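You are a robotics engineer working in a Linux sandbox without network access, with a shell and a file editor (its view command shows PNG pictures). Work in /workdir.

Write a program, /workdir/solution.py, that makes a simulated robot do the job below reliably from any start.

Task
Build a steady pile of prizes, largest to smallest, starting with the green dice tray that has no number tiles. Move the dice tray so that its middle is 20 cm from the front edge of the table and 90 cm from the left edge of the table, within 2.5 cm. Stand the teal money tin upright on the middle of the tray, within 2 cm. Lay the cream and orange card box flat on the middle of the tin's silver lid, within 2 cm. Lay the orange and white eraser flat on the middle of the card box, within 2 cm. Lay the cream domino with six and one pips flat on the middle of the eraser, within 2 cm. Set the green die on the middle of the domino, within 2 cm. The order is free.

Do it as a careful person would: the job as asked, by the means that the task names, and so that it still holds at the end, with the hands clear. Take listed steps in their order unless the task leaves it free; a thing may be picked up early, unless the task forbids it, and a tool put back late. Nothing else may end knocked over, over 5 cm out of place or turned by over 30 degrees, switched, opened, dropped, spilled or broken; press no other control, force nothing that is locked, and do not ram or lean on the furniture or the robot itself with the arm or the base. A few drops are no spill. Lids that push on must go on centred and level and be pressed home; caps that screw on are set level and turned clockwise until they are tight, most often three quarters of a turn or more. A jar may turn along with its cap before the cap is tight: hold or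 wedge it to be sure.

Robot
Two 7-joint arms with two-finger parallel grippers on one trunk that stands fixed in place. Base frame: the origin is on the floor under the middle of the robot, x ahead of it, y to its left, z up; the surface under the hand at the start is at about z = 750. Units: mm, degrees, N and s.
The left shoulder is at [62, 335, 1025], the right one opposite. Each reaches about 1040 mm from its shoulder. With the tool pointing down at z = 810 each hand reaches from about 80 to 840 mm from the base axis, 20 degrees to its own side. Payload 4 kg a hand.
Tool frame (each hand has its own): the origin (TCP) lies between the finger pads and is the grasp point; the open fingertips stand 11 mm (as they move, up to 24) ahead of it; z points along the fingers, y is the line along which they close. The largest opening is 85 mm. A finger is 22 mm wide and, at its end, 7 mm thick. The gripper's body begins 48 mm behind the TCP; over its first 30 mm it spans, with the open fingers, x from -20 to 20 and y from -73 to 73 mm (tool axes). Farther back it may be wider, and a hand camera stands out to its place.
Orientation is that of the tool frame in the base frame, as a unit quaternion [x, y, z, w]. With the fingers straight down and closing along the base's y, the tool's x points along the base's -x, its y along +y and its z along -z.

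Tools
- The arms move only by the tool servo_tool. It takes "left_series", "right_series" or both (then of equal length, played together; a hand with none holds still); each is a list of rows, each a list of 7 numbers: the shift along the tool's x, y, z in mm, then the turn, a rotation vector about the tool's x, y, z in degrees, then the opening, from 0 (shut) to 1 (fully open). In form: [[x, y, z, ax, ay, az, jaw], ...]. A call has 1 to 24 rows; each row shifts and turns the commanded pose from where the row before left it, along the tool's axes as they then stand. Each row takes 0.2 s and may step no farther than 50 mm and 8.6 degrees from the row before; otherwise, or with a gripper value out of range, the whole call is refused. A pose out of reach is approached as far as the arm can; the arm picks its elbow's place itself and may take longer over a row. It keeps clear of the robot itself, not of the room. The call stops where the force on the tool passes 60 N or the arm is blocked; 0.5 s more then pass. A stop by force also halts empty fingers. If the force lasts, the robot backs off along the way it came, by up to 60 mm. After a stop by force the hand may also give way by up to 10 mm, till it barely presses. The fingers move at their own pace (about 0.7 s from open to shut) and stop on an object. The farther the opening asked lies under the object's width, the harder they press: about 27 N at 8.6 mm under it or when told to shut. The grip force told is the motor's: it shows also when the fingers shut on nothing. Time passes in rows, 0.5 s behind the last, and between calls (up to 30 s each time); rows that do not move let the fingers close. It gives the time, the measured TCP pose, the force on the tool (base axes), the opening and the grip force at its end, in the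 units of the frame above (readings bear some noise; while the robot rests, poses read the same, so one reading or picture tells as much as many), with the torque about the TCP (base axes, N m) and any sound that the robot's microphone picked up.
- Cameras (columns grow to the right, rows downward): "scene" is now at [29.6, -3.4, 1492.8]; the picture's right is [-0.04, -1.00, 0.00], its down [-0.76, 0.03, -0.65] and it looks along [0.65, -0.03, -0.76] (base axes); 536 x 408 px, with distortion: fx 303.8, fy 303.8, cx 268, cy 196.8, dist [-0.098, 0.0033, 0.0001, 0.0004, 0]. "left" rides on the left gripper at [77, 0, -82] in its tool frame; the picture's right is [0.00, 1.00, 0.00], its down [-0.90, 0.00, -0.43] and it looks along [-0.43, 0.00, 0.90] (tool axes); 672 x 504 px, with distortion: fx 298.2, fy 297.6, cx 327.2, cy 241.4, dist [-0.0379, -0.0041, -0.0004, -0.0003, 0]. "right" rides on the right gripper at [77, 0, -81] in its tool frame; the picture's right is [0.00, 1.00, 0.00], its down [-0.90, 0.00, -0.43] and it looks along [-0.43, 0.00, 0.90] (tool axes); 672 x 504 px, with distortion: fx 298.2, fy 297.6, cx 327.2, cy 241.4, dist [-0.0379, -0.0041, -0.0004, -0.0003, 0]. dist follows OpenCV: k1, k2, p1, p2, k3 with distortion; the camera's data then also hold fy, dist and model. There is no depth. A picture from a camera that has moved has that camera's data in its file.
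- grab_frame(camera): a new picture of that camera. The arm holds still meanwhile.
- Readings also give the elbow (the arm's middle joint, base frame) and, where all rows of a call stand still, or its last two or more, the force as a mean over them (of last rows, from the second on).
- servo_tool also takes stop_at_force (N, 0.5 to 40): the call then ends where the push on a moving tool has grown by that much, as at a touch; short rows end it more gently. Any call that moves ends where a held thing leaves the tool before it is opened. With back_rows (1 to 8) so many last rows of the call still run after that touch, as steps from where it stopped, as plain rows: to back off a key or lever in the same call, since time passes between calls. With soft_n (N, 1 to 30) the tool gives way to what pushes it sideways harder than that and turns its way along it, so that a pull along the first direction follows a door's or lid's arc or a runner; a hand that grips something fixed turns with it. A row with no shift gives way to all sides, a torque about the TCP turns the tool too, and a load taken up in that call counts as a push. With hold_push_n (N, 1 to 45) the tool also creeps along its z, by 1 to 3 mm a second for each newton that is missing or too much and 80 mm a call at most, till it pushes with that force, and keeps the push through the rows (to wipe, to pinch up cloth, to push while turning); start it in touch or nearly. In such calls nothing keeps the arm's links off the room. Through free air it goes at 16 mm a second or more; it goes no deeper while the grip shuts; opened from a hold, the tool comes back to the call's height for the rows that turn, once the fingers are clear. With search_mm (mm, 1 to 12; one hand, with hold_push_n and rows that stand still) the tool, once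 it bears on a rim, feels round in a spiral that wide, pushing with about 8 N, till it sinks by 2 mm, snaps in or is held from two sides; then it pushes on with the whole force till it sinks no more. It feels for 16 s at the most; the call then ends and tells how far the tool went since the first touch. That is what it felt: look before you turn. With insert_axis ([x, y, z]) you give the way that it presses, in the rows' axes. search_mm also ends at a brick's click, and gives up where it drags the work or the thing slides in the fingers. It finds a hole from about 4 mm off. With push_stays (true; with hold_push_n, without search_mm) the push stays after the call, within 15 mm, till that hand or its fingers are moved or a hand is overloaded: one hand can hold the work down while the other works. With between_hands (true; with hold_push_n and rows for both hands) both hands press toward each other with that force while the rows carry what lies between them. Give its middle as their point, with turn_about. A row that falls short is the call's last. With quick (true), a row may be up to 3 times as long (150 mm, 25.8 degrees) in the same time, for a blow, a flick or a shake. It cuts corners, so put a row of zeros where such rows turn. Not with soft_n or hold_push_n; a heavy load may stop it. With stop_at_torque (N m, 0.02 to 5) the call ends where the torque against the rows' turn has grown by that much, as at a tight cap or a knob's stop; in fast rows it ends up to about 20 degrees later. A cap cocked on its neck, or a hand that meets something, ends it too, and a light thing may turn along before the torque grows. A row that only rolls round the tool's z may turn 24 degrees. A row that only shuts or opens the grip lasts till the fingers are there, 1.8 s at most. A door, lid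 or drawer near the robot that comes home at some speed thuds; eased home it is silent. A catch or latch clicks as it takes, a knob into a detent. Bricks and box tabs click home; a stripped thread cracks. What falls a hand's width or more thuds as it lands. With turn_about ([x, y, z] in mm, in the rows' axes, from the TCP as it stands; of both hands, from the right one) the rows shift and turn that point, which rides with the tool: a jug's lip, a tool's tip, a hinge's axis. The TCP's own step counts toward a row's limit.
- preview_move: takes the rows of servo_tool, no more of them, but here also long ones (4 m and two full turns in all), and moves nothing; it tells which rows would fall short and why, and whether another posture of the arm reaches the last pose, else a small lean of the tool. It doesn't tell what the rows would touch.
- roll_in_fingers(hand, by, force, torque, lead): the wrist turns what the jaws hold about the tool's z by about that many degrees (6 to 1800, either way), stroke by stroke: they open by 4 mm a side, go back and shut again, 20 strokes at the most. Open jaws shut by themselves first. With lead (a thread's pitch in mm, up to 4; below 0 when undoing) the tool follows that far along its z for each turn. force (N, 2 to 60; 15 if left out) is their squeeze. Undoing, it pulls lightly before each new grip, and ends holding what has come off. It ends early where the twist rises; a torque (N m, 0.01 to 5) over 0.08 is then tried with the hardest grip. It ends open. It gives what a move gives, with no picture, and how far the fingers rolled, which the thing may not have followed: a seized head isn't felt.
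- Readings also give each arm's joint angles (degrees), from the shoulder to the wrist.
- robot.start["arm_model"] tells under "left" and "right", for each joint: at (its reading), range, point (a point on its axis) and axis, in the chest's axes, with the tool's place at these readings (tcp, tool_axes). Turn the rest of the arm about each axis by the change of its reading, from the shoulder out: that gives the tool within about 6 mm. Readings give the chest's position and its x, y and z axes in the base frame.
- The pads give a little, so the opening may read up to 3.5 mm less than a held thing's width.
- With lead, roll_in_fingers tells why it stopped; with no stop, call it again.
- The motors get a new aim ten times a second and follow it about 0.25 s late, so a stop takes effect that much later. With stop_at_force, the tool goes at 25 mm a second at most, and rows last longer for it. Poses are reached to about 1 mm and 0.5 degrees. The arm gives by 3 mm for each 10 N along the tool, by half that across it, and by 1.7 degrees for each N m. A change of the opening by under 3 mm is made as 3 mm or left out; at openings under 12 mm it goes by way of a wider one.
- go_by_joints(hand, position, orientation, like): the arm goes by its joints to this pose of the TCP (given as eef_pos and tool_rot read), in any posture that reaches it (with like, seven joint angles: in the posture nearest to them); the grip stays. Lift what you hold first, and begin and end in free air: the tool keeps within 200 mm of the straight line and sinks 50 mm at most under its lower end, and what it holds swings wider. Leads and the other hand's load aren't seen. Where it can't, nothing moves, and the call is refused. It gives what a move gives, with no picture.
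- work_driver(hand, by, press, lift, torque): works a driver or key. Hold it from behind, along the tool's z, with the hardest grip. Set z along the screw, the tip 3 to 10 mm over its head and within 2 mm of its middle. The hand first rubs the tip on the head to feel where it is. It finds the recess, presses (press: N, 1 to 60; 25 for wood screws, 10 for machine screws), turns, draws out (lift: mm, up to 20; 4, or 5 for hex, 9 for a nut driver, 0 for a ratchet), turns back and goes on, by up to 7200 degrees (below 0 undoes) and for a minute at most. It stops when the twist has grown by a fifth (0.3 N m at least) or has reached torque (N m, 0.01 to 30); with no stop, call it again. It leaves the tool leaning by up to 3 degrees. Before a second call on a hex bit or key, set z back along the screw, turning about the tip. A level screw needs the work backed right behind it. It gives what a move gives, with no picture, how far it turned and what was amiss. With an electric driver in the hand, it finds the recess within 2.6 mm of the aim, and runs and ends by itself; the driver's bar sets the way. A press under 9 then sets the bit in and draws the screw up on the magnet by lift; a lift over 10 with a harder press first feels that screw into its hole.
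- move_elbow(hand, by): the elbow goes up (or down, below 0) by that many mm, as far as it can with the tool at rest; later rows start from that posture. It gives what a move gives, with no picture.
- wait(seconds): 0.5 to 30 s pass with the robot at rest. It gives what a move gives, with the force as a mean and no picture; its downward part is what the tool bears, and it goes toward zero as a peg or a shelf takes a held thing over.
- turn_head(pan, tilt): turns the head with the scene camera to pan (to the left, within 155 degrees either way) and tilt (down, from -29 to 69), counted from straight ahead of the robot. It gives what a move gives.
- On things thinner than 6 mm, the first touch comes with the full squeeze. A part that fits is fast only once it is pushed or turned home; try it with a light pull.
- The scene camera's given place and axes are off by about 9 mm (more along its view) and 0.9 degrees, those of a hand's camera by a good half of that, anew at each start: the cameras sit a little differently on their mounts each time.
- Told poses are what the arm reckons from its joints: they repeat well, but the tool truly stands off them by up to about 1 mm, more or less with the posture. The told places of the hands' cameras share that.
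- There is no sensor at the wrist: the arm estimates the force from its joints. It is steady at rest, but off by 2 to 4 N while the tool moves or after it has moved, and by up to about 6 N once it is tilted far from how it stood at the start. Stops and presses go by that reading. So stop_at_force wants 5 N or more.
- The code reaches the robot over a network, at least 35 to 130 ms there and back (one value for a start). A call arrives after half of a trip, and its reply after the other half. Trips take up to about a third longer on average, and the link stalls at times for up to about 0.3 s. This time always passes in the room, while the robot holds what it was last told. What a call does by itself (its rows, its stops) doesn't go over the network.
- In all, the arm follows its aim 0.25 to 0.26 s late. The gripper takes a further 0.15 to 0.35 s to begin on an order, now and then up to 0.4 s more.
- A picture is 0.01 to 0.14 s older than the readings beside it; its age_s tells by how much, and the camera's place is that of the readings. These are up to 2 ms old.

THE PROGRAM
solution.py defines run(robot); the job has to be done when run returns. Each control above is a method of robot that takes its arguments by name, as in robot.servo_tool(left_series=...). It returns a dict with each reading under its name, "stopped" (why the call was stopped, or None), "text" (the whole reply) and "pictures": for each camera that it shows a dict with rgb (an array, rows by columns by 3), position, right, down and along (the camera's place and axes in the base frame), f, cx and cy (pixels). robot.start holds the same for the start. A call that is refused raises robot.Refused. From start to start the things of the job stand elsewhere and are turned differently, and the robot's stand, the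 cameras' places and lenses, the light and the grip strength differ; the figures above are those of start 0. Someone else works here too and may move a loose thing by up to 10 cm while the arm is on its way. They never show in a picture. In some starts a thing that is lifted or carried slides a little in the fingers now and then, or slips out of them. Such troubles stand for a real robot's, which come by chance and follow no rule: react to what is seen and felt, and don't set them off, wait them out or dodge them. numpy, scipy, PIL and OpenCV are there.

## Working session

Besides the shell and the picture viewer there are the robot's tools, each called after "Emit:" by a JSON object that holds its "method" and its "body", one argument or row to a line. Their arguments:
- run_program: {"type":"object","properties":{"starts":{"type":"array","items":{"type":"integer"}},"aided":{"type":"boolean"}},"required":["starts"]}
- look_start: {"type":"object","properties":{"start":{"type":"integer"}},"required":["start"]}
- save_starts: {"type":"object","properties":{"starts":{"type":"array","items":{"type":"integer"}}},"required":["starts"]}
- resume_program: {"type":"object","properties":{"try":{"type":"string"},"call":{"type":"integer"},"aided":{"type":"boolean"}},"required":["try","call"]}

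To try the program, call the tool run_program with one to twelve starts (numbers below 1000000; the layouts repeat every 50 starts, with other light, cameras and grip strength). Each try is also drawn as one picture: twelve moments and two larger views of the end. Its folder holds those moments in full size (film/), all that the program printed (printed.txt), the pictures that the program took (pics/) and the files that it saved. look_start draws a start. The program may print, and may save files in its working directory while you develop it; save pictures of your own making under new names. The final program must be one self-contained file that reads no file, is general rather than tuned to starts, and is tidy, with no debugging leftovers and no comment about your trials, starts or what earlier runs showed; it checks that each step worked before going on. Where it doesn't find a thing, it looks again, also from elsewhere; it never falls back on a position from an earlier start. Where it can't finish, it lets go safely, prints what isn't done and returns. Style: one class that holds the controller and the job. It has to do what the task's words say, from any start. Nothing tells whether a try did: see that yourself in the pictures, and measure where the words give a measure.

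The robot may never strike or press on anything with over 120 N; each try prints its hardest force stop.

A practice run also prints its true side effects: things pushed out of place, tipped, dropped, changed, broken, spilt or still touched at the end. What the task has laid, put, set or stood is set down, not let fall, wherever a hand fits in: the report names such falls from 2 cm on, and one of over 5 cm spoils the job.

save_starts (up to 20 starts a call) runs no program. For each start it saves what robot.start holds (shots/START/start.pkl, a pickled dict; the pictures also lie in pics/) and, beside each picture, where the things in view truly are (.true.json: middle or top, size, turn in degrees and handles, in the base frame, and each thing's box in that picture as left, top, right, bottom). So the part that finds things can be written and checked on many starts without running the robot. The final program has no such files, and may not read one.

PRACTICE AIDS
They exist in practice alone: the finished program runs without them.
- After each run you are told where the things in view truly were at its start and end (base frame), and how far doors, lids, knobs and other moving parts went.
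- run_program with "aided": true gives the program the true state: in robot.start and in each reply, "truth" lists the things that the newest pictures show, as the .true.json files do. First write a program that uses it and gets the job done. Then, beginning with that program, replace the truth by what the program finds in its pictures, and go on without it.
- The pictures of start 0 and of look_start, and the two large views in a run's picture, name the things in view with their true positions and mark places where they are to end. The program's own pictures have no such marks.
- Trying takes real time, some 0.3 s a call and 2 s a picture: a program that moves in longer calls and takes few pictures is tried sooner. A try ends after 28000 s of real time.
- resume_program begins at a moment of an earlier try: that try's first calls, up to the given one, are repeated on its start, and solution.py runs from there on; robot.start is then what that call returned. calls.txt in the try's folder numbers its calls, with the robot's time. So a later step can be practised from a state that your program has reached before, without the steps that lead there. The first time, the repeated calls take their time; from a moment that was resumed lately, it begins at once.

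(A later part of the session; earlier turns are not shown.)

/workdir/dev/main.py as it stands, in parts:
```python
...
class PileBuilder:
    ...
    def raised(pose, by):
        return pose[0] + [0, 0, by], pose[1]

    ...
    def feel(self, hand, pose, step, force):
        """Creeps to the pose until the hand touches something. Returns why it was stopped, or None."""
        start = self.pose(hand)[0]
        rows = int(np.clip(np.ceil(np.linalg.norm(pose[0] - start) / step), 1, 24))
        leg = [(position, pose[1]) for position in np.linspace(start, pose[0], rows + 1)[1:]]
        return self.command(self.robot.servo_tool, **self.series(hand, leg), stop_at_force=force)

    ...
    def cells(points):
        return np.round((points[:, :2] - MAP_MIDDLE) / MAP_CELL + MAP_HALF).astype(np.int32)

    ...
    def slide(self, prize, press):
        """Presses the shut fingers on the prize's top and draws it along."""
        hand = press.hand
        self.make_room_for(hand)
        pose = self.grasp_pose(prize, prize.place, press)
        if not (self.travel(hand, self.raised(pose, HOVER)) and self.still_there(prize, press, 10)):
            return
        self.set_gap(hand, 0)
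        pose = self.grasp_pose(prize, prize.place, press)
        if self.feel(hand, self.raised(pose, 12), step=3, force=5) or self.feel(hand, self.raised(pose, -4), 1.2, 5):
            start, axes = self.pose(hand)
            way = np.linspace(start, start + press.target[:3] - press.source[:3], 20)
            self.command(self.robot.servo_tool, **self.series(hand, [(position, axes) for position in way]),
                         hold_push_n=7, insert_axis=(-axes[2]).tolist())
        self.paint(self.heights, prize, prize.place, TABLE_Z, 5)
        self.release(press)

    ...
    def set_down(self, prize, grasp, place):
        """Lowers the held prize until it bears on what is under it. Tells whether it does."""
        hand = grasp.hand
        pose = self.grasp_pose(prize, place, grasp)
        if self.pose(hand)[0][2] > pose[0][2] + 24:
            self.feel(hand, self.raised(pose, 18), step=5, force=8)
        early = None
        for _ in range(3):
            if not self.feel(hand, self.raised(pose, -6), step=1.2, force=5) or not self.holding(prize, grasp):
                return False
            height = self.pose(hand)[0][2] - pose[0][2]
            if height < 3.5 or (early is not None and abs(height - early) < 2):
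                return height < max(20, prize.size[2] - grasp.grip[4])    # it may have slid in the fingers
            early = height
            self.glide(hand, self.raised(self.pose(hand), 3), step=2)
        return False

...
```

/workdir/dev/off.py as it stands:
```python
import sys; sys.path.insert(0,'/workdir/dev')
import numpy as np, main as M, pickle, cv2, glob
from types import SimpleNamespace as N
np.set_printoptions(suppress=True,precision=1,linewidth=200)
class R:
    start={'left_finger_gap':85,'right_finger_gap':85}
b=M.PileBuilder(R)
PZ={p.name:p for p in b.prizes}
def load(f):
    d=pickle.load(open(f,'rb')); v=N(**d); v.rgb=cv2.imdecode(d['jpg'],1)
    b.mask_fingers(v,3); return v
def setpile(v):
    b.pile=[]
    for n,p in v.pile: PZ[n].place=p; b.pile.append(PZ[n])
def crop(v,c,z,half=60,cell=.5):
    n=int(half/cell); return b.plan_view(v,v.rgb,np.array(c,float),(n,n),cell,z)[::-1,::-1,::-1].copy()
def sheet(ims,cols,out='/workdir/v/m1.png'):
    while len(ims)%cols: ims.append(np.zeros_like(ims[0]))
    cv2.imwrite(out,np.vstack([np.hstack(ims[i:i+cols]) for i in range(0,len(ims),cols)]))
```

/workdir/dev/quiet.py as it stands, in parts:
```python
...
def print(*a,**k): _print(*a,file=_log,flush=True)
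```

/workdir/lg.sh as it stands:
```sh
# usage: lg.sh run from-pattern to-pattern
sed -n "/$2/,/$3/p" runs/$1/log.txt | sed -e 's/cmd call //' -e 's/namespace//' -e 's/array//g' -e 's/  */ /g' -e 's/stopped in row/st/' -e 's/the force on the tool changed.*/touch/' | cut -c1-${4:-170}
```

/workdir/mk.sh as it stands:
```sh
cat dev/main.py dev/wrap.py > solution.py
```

```bash
cd /workdir; sh lg.sh 021_start216 'cand eraser' 'transfer eraser' 175 | head -130; sh lg.sh 021_start223 'cand dice tray' 'pick dice tray False' 175
```

```text
cand eraser [([944.4, 154.9, 750. , 0. ]), ([1122.4, 394.9, 750. , 270. ]), ([811.6, 38.1, 750. , 180. ])] 8.4
 right 0 [ 400.2 -480.2 1099.6] F [0.5, -0.2, 0.1] gap 85.2 0.1 q [-56 3 -29 95 -3 74 28] t 245.7 
 left 0 [ 817.1 180.7 1000.1] F [1.8, -0.1, -0.8] gap 85.2 0.1 q [10 47 -2 51 2 52 0] t 249.3 
 left 3 [842.4 175.8 942.6] F [2.0, 0.1, -0.2] gap 85.2 0.1 q [10 53 -2 50 2 47 0] t 250.6 
spot eraser v 28 [944.4 154.2 750. 0. ] [(0.94, 750)] err [-0.6 0.2 0. ] ([945.0, 154.0, 756.0], 0)
slide eraser 359 ('left', 345, 45, 0, ([944.4, 154.2, 750. , 0. ]), ([914. , 171.7, 750. , 0. ]))
 left 5 [ 787.8 187. 1059.8] F [2.6, 0.0, -1.7] gap 85.2 0.0 q [10 40 -3 53 2 56 0] t 265.8 
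 left 0 [ 789.7 195.6 1059.7] F [1.7, -0.8, -3.2] gap 85.2 0.1 q [ -3 34 -20 76 15 27 -5] t 268.8 
 left 9 [935.3 157.7 867.6] F [3.2, 0.0, -1.9] gap 85.2 0.1 q [ 5 66 -15 46 18 24 -4] t 272.0 
spot eraser v 29 [944.4 154.2 750. 0. ] [(0.95, 750)] err [-0.6 0.2 0. ] ([945.0, 154.0, 756.0], 0)
 left 1 [935.4 157.7 867.5] F [3.1, 0.2, -2.0] gap 0.0 20.7 q [ 5 66 -15 46 18 24 -4] t 276.2 
 left 23 5 [935.5 157.5 799.6] F [3.9, 0.0, -0.6] gap 0.0 21.8 q [ 5 71 -14 47 18 18 -4] t 281.4 
 left 14 5 [935.7 156.6 785.3] F [4.2, -0.8, 2.0] gap 0.0 16.2 q [ 6 73 -13 46 18 17 -4] t 284.8 
 left 1 [935.6 156.6 785.2] F [4.2, -0.9, 2.2] gap 0.0 21.2 q [ 6 73 -13 47 18 17 -4] t 285.6 
 left 7 [934.8 156.6 843.4] F [3.2, -0.4, -3.2] gap 0.0 21.1 q [ 5 68 -14 46 17 22 -3] t 287.7 
 left 9 [ 787.4 195.1 1060. ] F [3.3, -0.9, -1.6] gap 0.0 20.6 q [ -3 34 -20 76 16 28 -5] t 290.3 
 left 1 [ 787.2 195.2 1059.9] F [3.5, -0.9, -1.4] gap 85.2 0.0 q [ -3 34 -20 76 16 28 -5] t 292.1 
 left 0 [ 788.6 185.9 1060.2] F [1.2, -1.3, 0.5] gap 85.2 0.0 q [ 9 41 -4 52 4 58 -2] t 294.4 
 left 5 [843.4 173.8 943. ] F [1.6, 0.0, 0.0] gap 85.2 0.1 q [ 9 53 -4 49 4 47 -1] t 296.0 
spot eraser v 30 [943. 154.9 750. -1. ] [(0.94, 750)] err [ 0. 0.9 -1. ] ([943.0, 154.0, 756.0], 0)
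 left 3 [817.9 180.3 997.8] F [2.9, -0.8, -1.0] gap 85.2 0.0 q [ 9 47 -4 52 4 51 -1] t 299.8 
 left 0 [ 467.7 45.2 1066.9] F [3.0, -1.2, -1.1] gap 85.2 0.1 q [ 23 19 -26 83 20 70 -52] t 303.2 
spot card box v 31 [520.2 46.8 846. 0. ] [(0.38, 750), (0.44, 756), (0.69, 846)] err [ 0.2 -0.2 0. ] ([520.0, 47.0, 857.0], 0)
spot dice tray v 31 [519.3 47.7 750. 0. ] [(0.78, 750)] err [0.3 0.7 0. ] ([519.0, 47.0, 769.0], 0)
lies card box True [0. 0. 0.]
slide eraser 263 ('left', 0, 55, 0, ([943. , 154.9, 750. , -1. ]), ([912.7, 172.4, 750. , -1. ]))
 left 0 [ 755. 157.3 1059.4] F [3.2, -1.3, -1.2] gap 85.2 0.1 q [ 33 29 18 92 44 11 -60] t 323.6 
 left 8 [930.1 155. 896.2] F [3.6, -0.7, -1.9] gap 85.2 0.1 q [ 19 61 10 59 41 9 -55] t 325.8 
spot eraser v 32 [942.4 154.2 750. 0. ] [(0.95, 750)] err [-0.6 0.2 0. ] ([943.0, 154.0, 756.0], 0)
 left 1 [930.1 155. 896.3] F [2.8, -1.2, -1.9] gap 0.0 19.3 q [ 20 61 10 59 41 9 -55] t 329.4 
 left 24 5 [929.4 154.4 798.3] F [2.2, 0.4, -1.6] gap 0.0 19.4 q [ 26 71 25 60 35 0 -64] t 334.8 
 left 15 5 [928.2 154.2 783.2] F [4.4, -1.1, 2.2] gap 0.0 16.2 q [ 28 73 28 60 33 -2 -65] t 338.4 
 left 1 [928.2 154.2 783.2] F [4.6, -1.1, 2.5] gap 0.0 16.0 q [ 28 73 28 60 33 -2 -65] t 339.2 
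 left 7 [928.2 154.9 840.5] F [3.4, 0.0, -2.6] gap 0.0 19.5 q [ 24 66 20 61 36 3 -60] t 341.2 
 left 10 [ 747.8 155.1 1059.3] F [4.8, -0.2, -1.6] gap 0.0 19.5 q [ 37 29 23 93 43 10 -61] t 343.9 
 left 1 [ 747.8 155. 1059.5] F [5.0, -0.1, -1.6] gap 84.8 0.0 q [ 37 29 23 93 43 10 -61] t 345.7 
 left 0 [ 787.1 186.1 1059.8] F [2.5, -0.7, -1.9] gap 84.8 0.0 q [ 9 41 -5 53 4 57 -2] t 349.5 
 left 5 [840.3 175.1 942.4] F [1.4, -0.6, -0.4] gap 84.8 0.1 q [ 9 53 -5 50 5 47 -1] t 351.9 
spot eraser v 33 [942.4 155.6 750. 0. ] [(0.94, 750)] err [-0.6 0.6 0. ] ([943.0, 155.0, 756.0], 0)
 left 3 [815.2 180.5 998.9] F [2.5, -1.6, -0.4] gap 84.8 0.0 q [ 9 47 -5 52 4 51 -1] t 355.4 
 left 0 [ 467.5 46.8 1066. ] F [1.8, -1.1, -0.3] gap 84.8 0.1 q [ 18 20 -32 84 23 70 -54] t 358.9 
spot card box v 34 [520.2 46.8 846. 0. ] [(0.37, 750), (0.44, 756), (0.69, 846)] err [ 0.2 -0.2 0. ] ([520.0, 47.0, 857.0], 0)
spot dice tray v 34 [519.3 47.7 750. 0. ] [(0.78, 750)] err [0.3 0.7 0. ] ([519.0, 47.0, 769.0], 0)
lies card box True [0. 0. 0.]
slide eraser 340 ('left', 330, 55, 0, ([942.4, 155.6, 750. , 0. ]), ([912. , 173.1, 750. , 0. ]))
 left 0 [ 742.3 271.3 1059.3] F [4.1, -1.6, -1.8] gap 84.8 0.0 q [-40 38 -52 91 -4 15 41] t 380.8 
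 left 10 [930.9 161. 855.2] F [3.3, -0.8, -2.0] gap 84.8 0.1 q [ -9 71 -35 54 2 11 40] t 383.4 
spot eraser v 35 [941.7 156.2 750. 0. ] [(0.95, 750)] err [-1.3 1.2 0. ] ([943.0, 155.0, 756.0], 0)
 left 1 [931. 161.3 855.4] F [2.7, -0.6, -2.9] gap 0.0 20.6 q [ -9 71 -35 54 2 11 40] t 386.8 
 left 20 5 [930.4 162.3 797.9] F [2.4, -1.3, -2.0] gap 0.0 21.2 q [-10 77 -38 54 3 7 43] t 391.4 
 left 15 5 [929.1 162.2 783.5] F [4.1, -1.3, 1.0] gap 0.0 15.8 q [-10 78 -38 54 4 7 44] t 395.1 
 left 1 [929.1 162.2 783.5] F [4.0, -1.0, 1.1] gap 0.0 16.3 q [-10 78 -38 54 4 7 44] t 395.9 
 left 7 [929.2 162.4 840.1] F [3.8, -0.8, -2.7] gap 0.0 21.2 q [-10 72 -36 55 2 11 40] t 397.9 
 left 11 [ 738.3 272.5 1061.3] F [3.0, -0.7, -2.7] gap 0.0 20.8 q [-40 37 -51 92 -8 15 44] t 400.7 
 left 1 [ 738.6 273. 1061.2] F [2.7, -0.3, -1.9] gap 84.8 0.0 q [-40 37 -51 92 -7 16 44] t 402.5 
 left 0 [ 786.7 187.3 1059.5] F [1.0, 0.4, -0.6] gap 84.8 0.0 q [ 9 40 -5 53 4 57 -2] t 405.5 
 left 5 [840.5 177.1 942. ] F [1.2, -0.6, -0.3] gap 84.8 0.1 q [ 9 53 -5 50 5 48 -1] t 407.3 
spot eraser v 36 [941.7 155.6 750. 0. ] [(0.94, 750)] err [-0.3 0.6 0. ] ([942.0, 155.0, 756.0], 0)
 left 3 [ 813.6 182.5 1000.4] F [3.5, 0.0, -0.5] gap 84.8 0.1 q [ 9 46 -5 52 4 52 -1] t 410.1 
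 left 0 [ 467. 47.1 1066.8] F [2.3, -0.3, 0.4] gap 84.8 0.1 q [ 19 20 -31 84 23 70 -54] t 413.6 
spot card box v 37 [520.2 46.8 846. 0. ] [(0.37, 750), (0.44, 756), (0.69, 846)] err [ 0.2 -0.2 0. ] ([520.0, 47.0, 857.0], 0)
spot dice tray v 37 [519.3 47.7 750. 0. ] [(0.78, 750)] err [0.3 0.7 0. ] ([519.0, 47.0, 769.0], 0)
lies card box True [0. 0. 0.]
slide eraser 335 ('left', 315, 65, 0, ([941.7, 155.6, 750. , 0. ]), ([911.4, 173.1, 750. , 0. ]))
 left 0 [ 705.3 391.9 1059.8] F [3.2, -1.7, -3.7] gap 84.8 0.0 q [-61 52 -61 84 -26 37 88] t 437.1 
 left 13 [930.1 168.6 844.1] F [4.3, -1.1, -3.5] gap 84.8 0.1 q [-18 83 -51 46 -22 24 88] t 441.0 
spot eraser v 38 [941. 156.9 750. 0. ] [(0.95, 750)] err [-1. 1.9 0. ] ([942.0, 155.0, 756.0], 0)
 left 1 [929.9 167.2 843.9] F [2.9, -1.1, -3.2] gap 0.0 16.2 q [-18 83 -51 46 -22 24 88] t 445.3 
 left 17 5 [928.6 168.9 794.7] F [4.7, -0.9, -3.3] gap 0.0 16.1 q [-18 88 -52 45 -21 23 91] t 449.3 
 left 14 5 [928.6 169.8 780.5] F [2.3, -0.2, -0.7] gap 0.0 15.7 q [-18 90 -54 43 -21 24 94] t 452.7 
 left 1 [928.6 169.8 780.5] F [2.2, -0.1, -0.6] gap 0.0 15.9 q [-18 90 -54 43 -21 24 94] t 453.5 
 left 7 [927.6 169.4 837. ] F [3.4, -1.3, -3.9] gap 0.0 15.9 q [-18 83 -49 46 -24 24 90] t 455.5 
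 left 14 [ 697.9 399.4 1060.1] F [3.0, -0.6, -3.9] gap 0.0 16.5 q [-63 52 -62 85 -25 38 89] t 458.9 
 left 1 [ 698.3 400.1 1060.6] F [3.6, 0.4, -4.0] gap 85.2 0.1 q [-63 52 -62 85 -25 38 89] t 460.7 
 left 0 [ 785.4 188.8 1060. ] F [2.4, -0.7, -2.4] gap 85.2 0.0 q [ 9 40 -5 53 3 57 -1] t 466.2 
 left 5 [841.1 177. 941.8] F [1.9, -0.2, -1.9] gap 85.2 0.1 q [10 53 -4 50 4 47 -2] t 467.8 
spot eraser v 39 [942.4 156.2 750. 0. ] [(0.94, 750)] err [-0.6 1.2 0. ] ([943.0, 155.0, 756.0], 0)
 left 3 [813.6 182.5 999.8] F [2.5, -0.7, -0.9] gap 85.2 0.0 q [ 9 46 -4 54 4 50 -2] t 470.8 
 left 0 [ 466.8 47.2 1067.4] F [1.7, 0.5, -0.9] gap 85.2 0.1 q [ 23 19 -25 84 20 70 -52] t 474.1 
spot card box v 40 [519.3 46.8 846. 0. ] [(0.38, 750), (0.44, 756), (0.69, 846)] err [-0.7 -0.2 0. ] ([520.0, 47.0, 857.0], 0)
spot dice tray v 40 [519.3 47.7 750. 0. ] [(0.78, 750)] err [0.3 0.7 0. ] ([519.0, 47.0, 769.0], 0)
lies card box True [-0.8 0. 0. ]
slide eraser 320 ('left', 0, 65, 20, ([942.4, 156.2, 750. , 0. ]), ([912. , 173.7, 750. , 0. ]))
 left 0 [ 680.9 155.9 1059.8] F [2.7, -1.2, -2.0] gap 85.2 0.0 q [ 48 24 28 114 -45 -21 23] t 497.1 
 left 10 [924.9 156.6 892.6] F [2.9, -1.3, -2.5] gap 85.2 0.1 q [ 25 62 18 69 -33 -14 10] t 499.7 
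spot eraser v 41 [941.7 156.2 750. 0. ] [(0.95, 750)] err [-1.3 1.2 0. ] ([943.0, 155.0, 756.0], 0)
 left 1 [924.6 156.5 892.4] F [3.1, -1.2, -2.2] gap 0.0 15.5 q [ 25 62 18 69 -33 -14 10] t 503.8 
 left 24 5 [925. 156.4 795.2] F [3.7, -1.3, -1.4] gap 0.0 15.4 q [ 23 72 14 67 -30 -22 8] t 509.2 
 left 15 5 [924.3 156.3 780.9] F [3.4, -2.4, 1.3] gap 0.0 16.2 q [ 23 73 14 66 -29 -23 7] t 512.9 
 left 1 [924.3 156.3 780.9] F [3.6, -2.1, 1.3] gap 0.0 15.9 q [ 23 73 14 66 -29 -23 7] t 513.6 
 left 7 [924. 155.9 838.6] F [2.9, -0.5, -3.3] gap 0.0 15.9 q [ 24 67 15 69 -31 -19 10] t 515.6 
 left 12 [ 674.2 155.7 1060.1] F [4.5, -1.0, -2.1] gap 0.0 15.5 q [ 48 23 28 115 -46 -22 24] t 518.7 
 left 1 [ 674.3 155.5 1059.7] F [4.0, -1.0, -2.5] gap 85.2 0.1 q [ 48 23 28 114 -46 -22 24] t 520.5 
 left 0 [ 785.8 187.6 1060.2] F [1.6, -0.8, -0.9] gap 85.2 0.1 q [10 40 -3 53 2 56 -1] t 525.2 
 left 5 [840.5 176.8 941.5] F [2.9, -0.2, -0.6] gap 84.8 0.1 q [10 53 -2 50 2 47 -1] t 526.9 
spot eraser v 42 [941. 156.2 750. 0. ] [(0.94, 750)] err [-1. 0.2 0. ] ([942.0, 156.0, 756.0], 0)
 left 3 [ 814.6 182.3 1000.3] F [2.6, 0.2, -1.4] gap 85.2 0.1 q [10 46 -3 52 2 52 -1] t 529.8 
 left 0 [ 466.1 46.2 1066.8] F [2.0, -1.3, -1.7] gap 85.2 0.1 q [ 23 19 -25 83 20 70 -52] t 533.2 
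spot card box v 43 [520.2 46.8 846. 0. ] [(0.38, 750), (0.44, 756), (0.69, 846)] err [ 0.2 -0.2 0. ] ([520.0, 47.0, 857.0], 0)
spot dice tray v 43 [519.3 47.7 750. 0. ] [(0.78, 750)] err [0.3 0.7 0. ] ([519.0, 47.0, 769.0], 0)
lies card box True [0. 0. 0.]
slide eraser 326 ('left', 345, 40, 0, ([941. , 156.2, 750. , 0. ]), ([910.7, 173.7, 750. , 0. ]))
 left 0 [ 810.8 191.9 1060.2] F [2.6, -0.4, -1.0] gap 85.2 0.1 q [ 2 38 -14 63 8 39 1] t 553.9 
 left 8 [933.3 156.5 866.9] F [3.2, -0.5, -0.6] gap 84.8 0.0 q [ 7 68 -11 38 9 35 2] t 556.2 
spot eraser v 44 [941. 156.2 750. 0. ] [(0.96, 750)] err [-1. 0.2 0. ] ([942.0, 156.0, 756.0], 0)
 left 1 [933.4 156.6 867.4] F [2.9, -0.3, -1.0] gap 0.0 17.2 q [ 7 68 -11 38 9 35 2] t 559.7 
 left 23 5 [934.9 158.7 798.9] F [1.6, -1.9, -1.7] gap 0.0 16.1 q [ 7 73 -10 39 9 28 2] t 564.9 
 left 13 5 [934. 157.6 785.9] F [3.1, 0.8, 0.7] gap 0.0 16.3 q [ 7 74 -10 39 9 28 2] t 568.5 st 13 (left hand): touch
 left 20 [908.4 174.7 786.1] F [6.0, -1.9, 6.4] gap 0.0 16.7 q [ 5 69 -10 52 9 19 2] t 573.0 
 left 1 [908.4 174.7 786.1] F [5.7, -1.9, 6.9] gap 0.0 16.1 q [ 5 69 -10 52 9 19 2] t 573.9 
 left 7 [905.6 175.4 835. ] F [2.4, -1.5, -2.7] gap 0.0 16.4 q [ 5 65 -11 51 9 25 2] t 575.8 
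 left 9 [ 761.8 215. 1059.4] F [3.7, -0.3, -3.0] gap 0.0 17.4 q [ -2 32 -15 76 6 34 3] t 578.2 
 left 1 [ 762. 214.8 1059. ] F [3.6, -0.3, -3.1] gap 85.2 0.1 q [ -2 32 -15 76 6 34 3] t 580.0 
 left 0 [ 785.4 188.1 1059.9] F [2.6, -0.4, -2.1] gap 85.2 0.1 q [ 8 40 -6 53 4 56 -2] t 581.9 
 left 5 [840.5 176.6 942. ] F [1.3, -0.6, -0.5] gap 85.2 0.1 q [ 9 53 -5 50 5 47 -2] t 583.5 
spot eraser v 45 [910.4 174.2 750. 0. ] [(0.95, 750)] err [-0.6 1.2 0. ] ([911.0, 173.0, 756.0], 0)
 left 3 [ 813.1 182.3 1000.5] F [3.0, 0.5, -3.0] gap 85.2 0.0 q [ 9 46 -5 53 4 51 -2] t 586.6 
 left 0 [ 467. 47.1 1067.3] F [1.4, 0.3, 0.2] gap 85.2 0.0 q [ 23 19 -25 83 20 70 -52] t 589.9 
spot card box v 46 [520.2 46.8 846. 0. ] [(0.37, 750), (0.44, 756), (0.69, 846)] err [ 0.2 -0.2 0. ] ([520.0, 47.0, 857.0], 0)
spot dice tray v 46 [519.3 47.7 750. 0. ] [(0.78, 750)] err [0.3 0.7 0. ] ([519.0, 47.0, 769.0], 0)
lies card box True [0. 0. 0.]
grasp eraser left (0, 0, 0, 62) yaw 0 tilt 35 gap 85.0 cost 63 risk 0 [910.4 174.2 750. 0. ] [520.2 46.8 866. 0. ]
 left 0 [ 779.8 174.7 1060.2] F [2.5, -0.3, -1.6] gap 85.2 0.1 q [ 11 38 -10 61 21 49 -26] t 597.5 
 left 9 [907.8 174.2 835.5] F [2.5, -0.6, -0.3] gap 85.2 0.1 q [ 11 68 -7 40 21 39 -25] t 599.9 
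spot eraser v 47 [910.4 173.6 750. 0. ] [(0.95, 750)] err [-0.6 0.6 0. ] ([911.0, 173.0, 756.0], 0)
 left 1 [907.4 174. 835.1] F [2.0, -0.2, 0.3] gap 85.2 0.0 q [ 11 68 -7 40 21 39 -25] t 602.6 
 left 8 8 [906.6 173. 795.8] F [3.3, -0.5, -0.8] gap 85.2 0.0 q [ 11 70 -6 42 21 35 -25] t 604.8 
spot eraser v 48 [910.4 173.6 750. 0. ] [(0.95, 750)] err [-0.6 0.6 0. ] ([911.0, 173.0, 756.0], 0)
 left 10 8 [906.1 173. 773.6] F [2.8, -0.7, -1.2] gap 85.2 0.1 q [ 11 72 -6 42 22 33 -26] t 609.1 
spot eraser v 49 [911. 173.6 750. 0. ] [(0.93, 750)] err [0. 0.6 0. ] ([911.0, 173.0, 756.0], 0)
cand dice tray [([563.9, 294.4, 750. , 0. ]), ([863.8, 704.8, 750. , 0. ])] 4.4
 left 0 [ 511.2 294.4 1060. ] F [0.4, 0.2, 1.1] gap 85.0 0.1 q [-29 14 -42 94 13 62 -17] t 72.1 
 left 1 [ 510.2 294.4 1058.9] F [-0.6, -1.1, 0.5] gap 85.0 0.1 q [-28 13 -42 95 14 61 -17] t 72.8 
spot dice tray v 13 [563.9 297.1 750. 0. ] [(0.84, 750)] err [-0.1 0.1 0. ] ([564.0, 297.0, 769.0], 0)
grasp dice tray left (0, 115, 0, 8) yaw 0 tilt 0 gap 32 cost 34 risk 0 [563.9 297.1 750. 0. ] [516. 1. 750. 0.]
 left 0 [564.4 411.3 999.8] F [0.9, 0.1, 0.7] gap 85.0 0.1 q [-25 32 -27 75 14 76 -2] t 76.8 
 left 5 [564. 412.7 865. ] F [-0.8, -0.9, 2.5] gap 85.0 0.0 q [-23 40 -23 88 18 56 -5] t 78.5 
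spot dice tray v 14 [563.9 295.7 750. 0. ] [(0.77, 750)] err [-0.1 -1.3 0. ] ([564.0, 297.0, 769.0], 0)
 left 1 [563.9 412.8 865. ] F [-0.6, -1.4, 2.0] gap 31.6 0.1 q [-23 40 -23 88 18 56 -5] t 82.3 
 left 9 8 [564.2 411.3 824.4] F [-1.4, -1.4, -0.7] gap 31.6 0.0 q [-22 43 -22 90 19 50 -6] t 84.7 
spot dice tray v 15 [586.6 353.1 750. 1. ] [(0.73, 750)] err [-1.4 -1.9 0. ] ([588.0, 355.0, 769.0], 0)
 left 1 [564.1 411.3 824.4] F [-1.6, -1.4, -0.9] gap 31.6 0.1 q [-22 43 -22 90 19 50 -6] t 87.6 
 left 7 [563.7 411.1 884.5] F [-0.1, -1.3, -0.2] gap 31.6 0.0 q [-24 38 -24 87 18 59 -5] t 89.5 
pick dice tray False
```

```bash
cd /workdir && for r in runs/016_* runs/021_* runs/020_*; do echo $r $(stat -c %y $r/v001.pkl | cut -c12-19) $(stat -c %y $r/log.txt | cut -c12-19) $(stat -c %y $r/film.png | cut -c12-19); done; cat > t25.py <<'E'
import sys; sys.path.insert(0,'dev')
from off import *
v=load('runs/021_start216/v028.pkl')
a=crop(v,[944,154],756,150,.6)
h=np.load('runs/021_start216/h046.npz')['h'].astype(np.float32)
i,j=b.cells(np.array([[944,154]]))[0]
im=cv2.applyColorMap(np.clip((h[i-60:i+61,j-60:j+61]-750)*2,0,255).astype(np.uint8),cv2.COLORMAP_JET)[::-1,::-1]
sheet([a,cv2.resize(im,a.shape[:2],interpolation=cv2.INTER_NEAREST)],2)
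for k,t in v.T.items():
    if 'centre' in t and np.linalg.norm(np.array(t['centre'][:2])-[944,154])<200: print(k,t['centre'],t['size'])
E
python3 t25.py
```

```text
runs/016_start150 20:32:22 20:43:50 00:00:00
runs/016_start151 20:34:18 20:48:49 00:00:00
runs/016_start152 20:33:22 20:46:03 00:00:00
runs/016_start159 20:32:22 20:44:33 00:00:00
runs/016_start164 20:33:18 20:45:37 00:00:00
runs/016_start165 20:32:23 20:45:38 00:00:00
runs/016_start167 20:32:21 20:43:41 00:00:00
runs/016_start168 20:33:14 20:45:20 00:00:00
runs/016_start169 20:34:15 20:46:47 00:00:00
runs/016_start170 20:33:17 20:44:24 00:00:00
runs/016_start171 20:34:21 20:47:00 00:00:00
runs/016_start173 20:34:22 20:45:39 00:00:00
runs/021_start216 23:02:19 23:24:05 00:00:00
runs/021_start223 23:02:17 23:14:57 00:00:00
runs/020_start200 22:22:05 22:47:50 00:00:00
runs/020_start217 22:22:04 22:40:59 00:00:00
runs/020_start220 22:21:58 22:53:04 00:00:00
runs/020_start223 22:22:06 22:45:17 00:00:00
eraser [945.0, 154.0, 756.0] [62.0, 22.0, 12.0]Traceback (most recent call last):
  File "/workdir/t25.py", line 10, in <module>
    if 'centre' in t and np.linalg.norm(np.array(t['centre'][:2])-[944,154])<200: print(k,t['centre'],t['size'])
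                                                                                                      ~^^^^^^^^
KeyError: 'size'
```

View /workdir/v/m1.png

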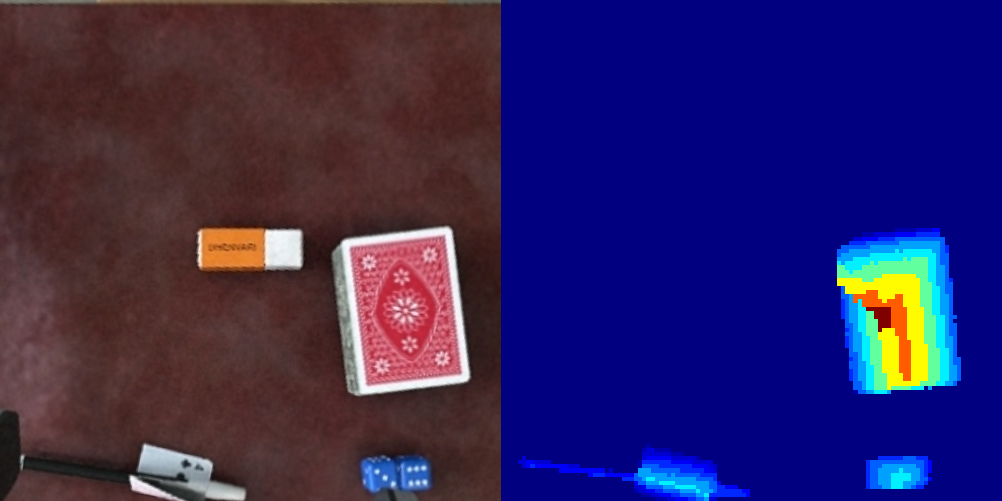

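```bash
cd /workdir && python3 - <<'E'
s=open('dev/main.py').read()
def rep(a,b,n=1):
    global s
    assert s.count(a)==n,(a,s.count(a))
    s=s.replace(a,b)
rep('''        if self.feel(hand, self.raised(pose, 12), step=3, force=5) or self.feel(hand, self.raised(pose, -4), 1.2, 5):
''','''        blocked = self.feel(hand, self.raised(pose, 12), step=4, force=8)
        if not blocked and self.feel(hand, self.raised(pose, -12), step=1.2, force=5):
''')
rep('self.raised(pose, -6), step=1.2','self.raised(pose, -10), step=1.2')
open('dev/main.py','w').write(s)
E
sh mk.sh
```

```text
(no output)
```

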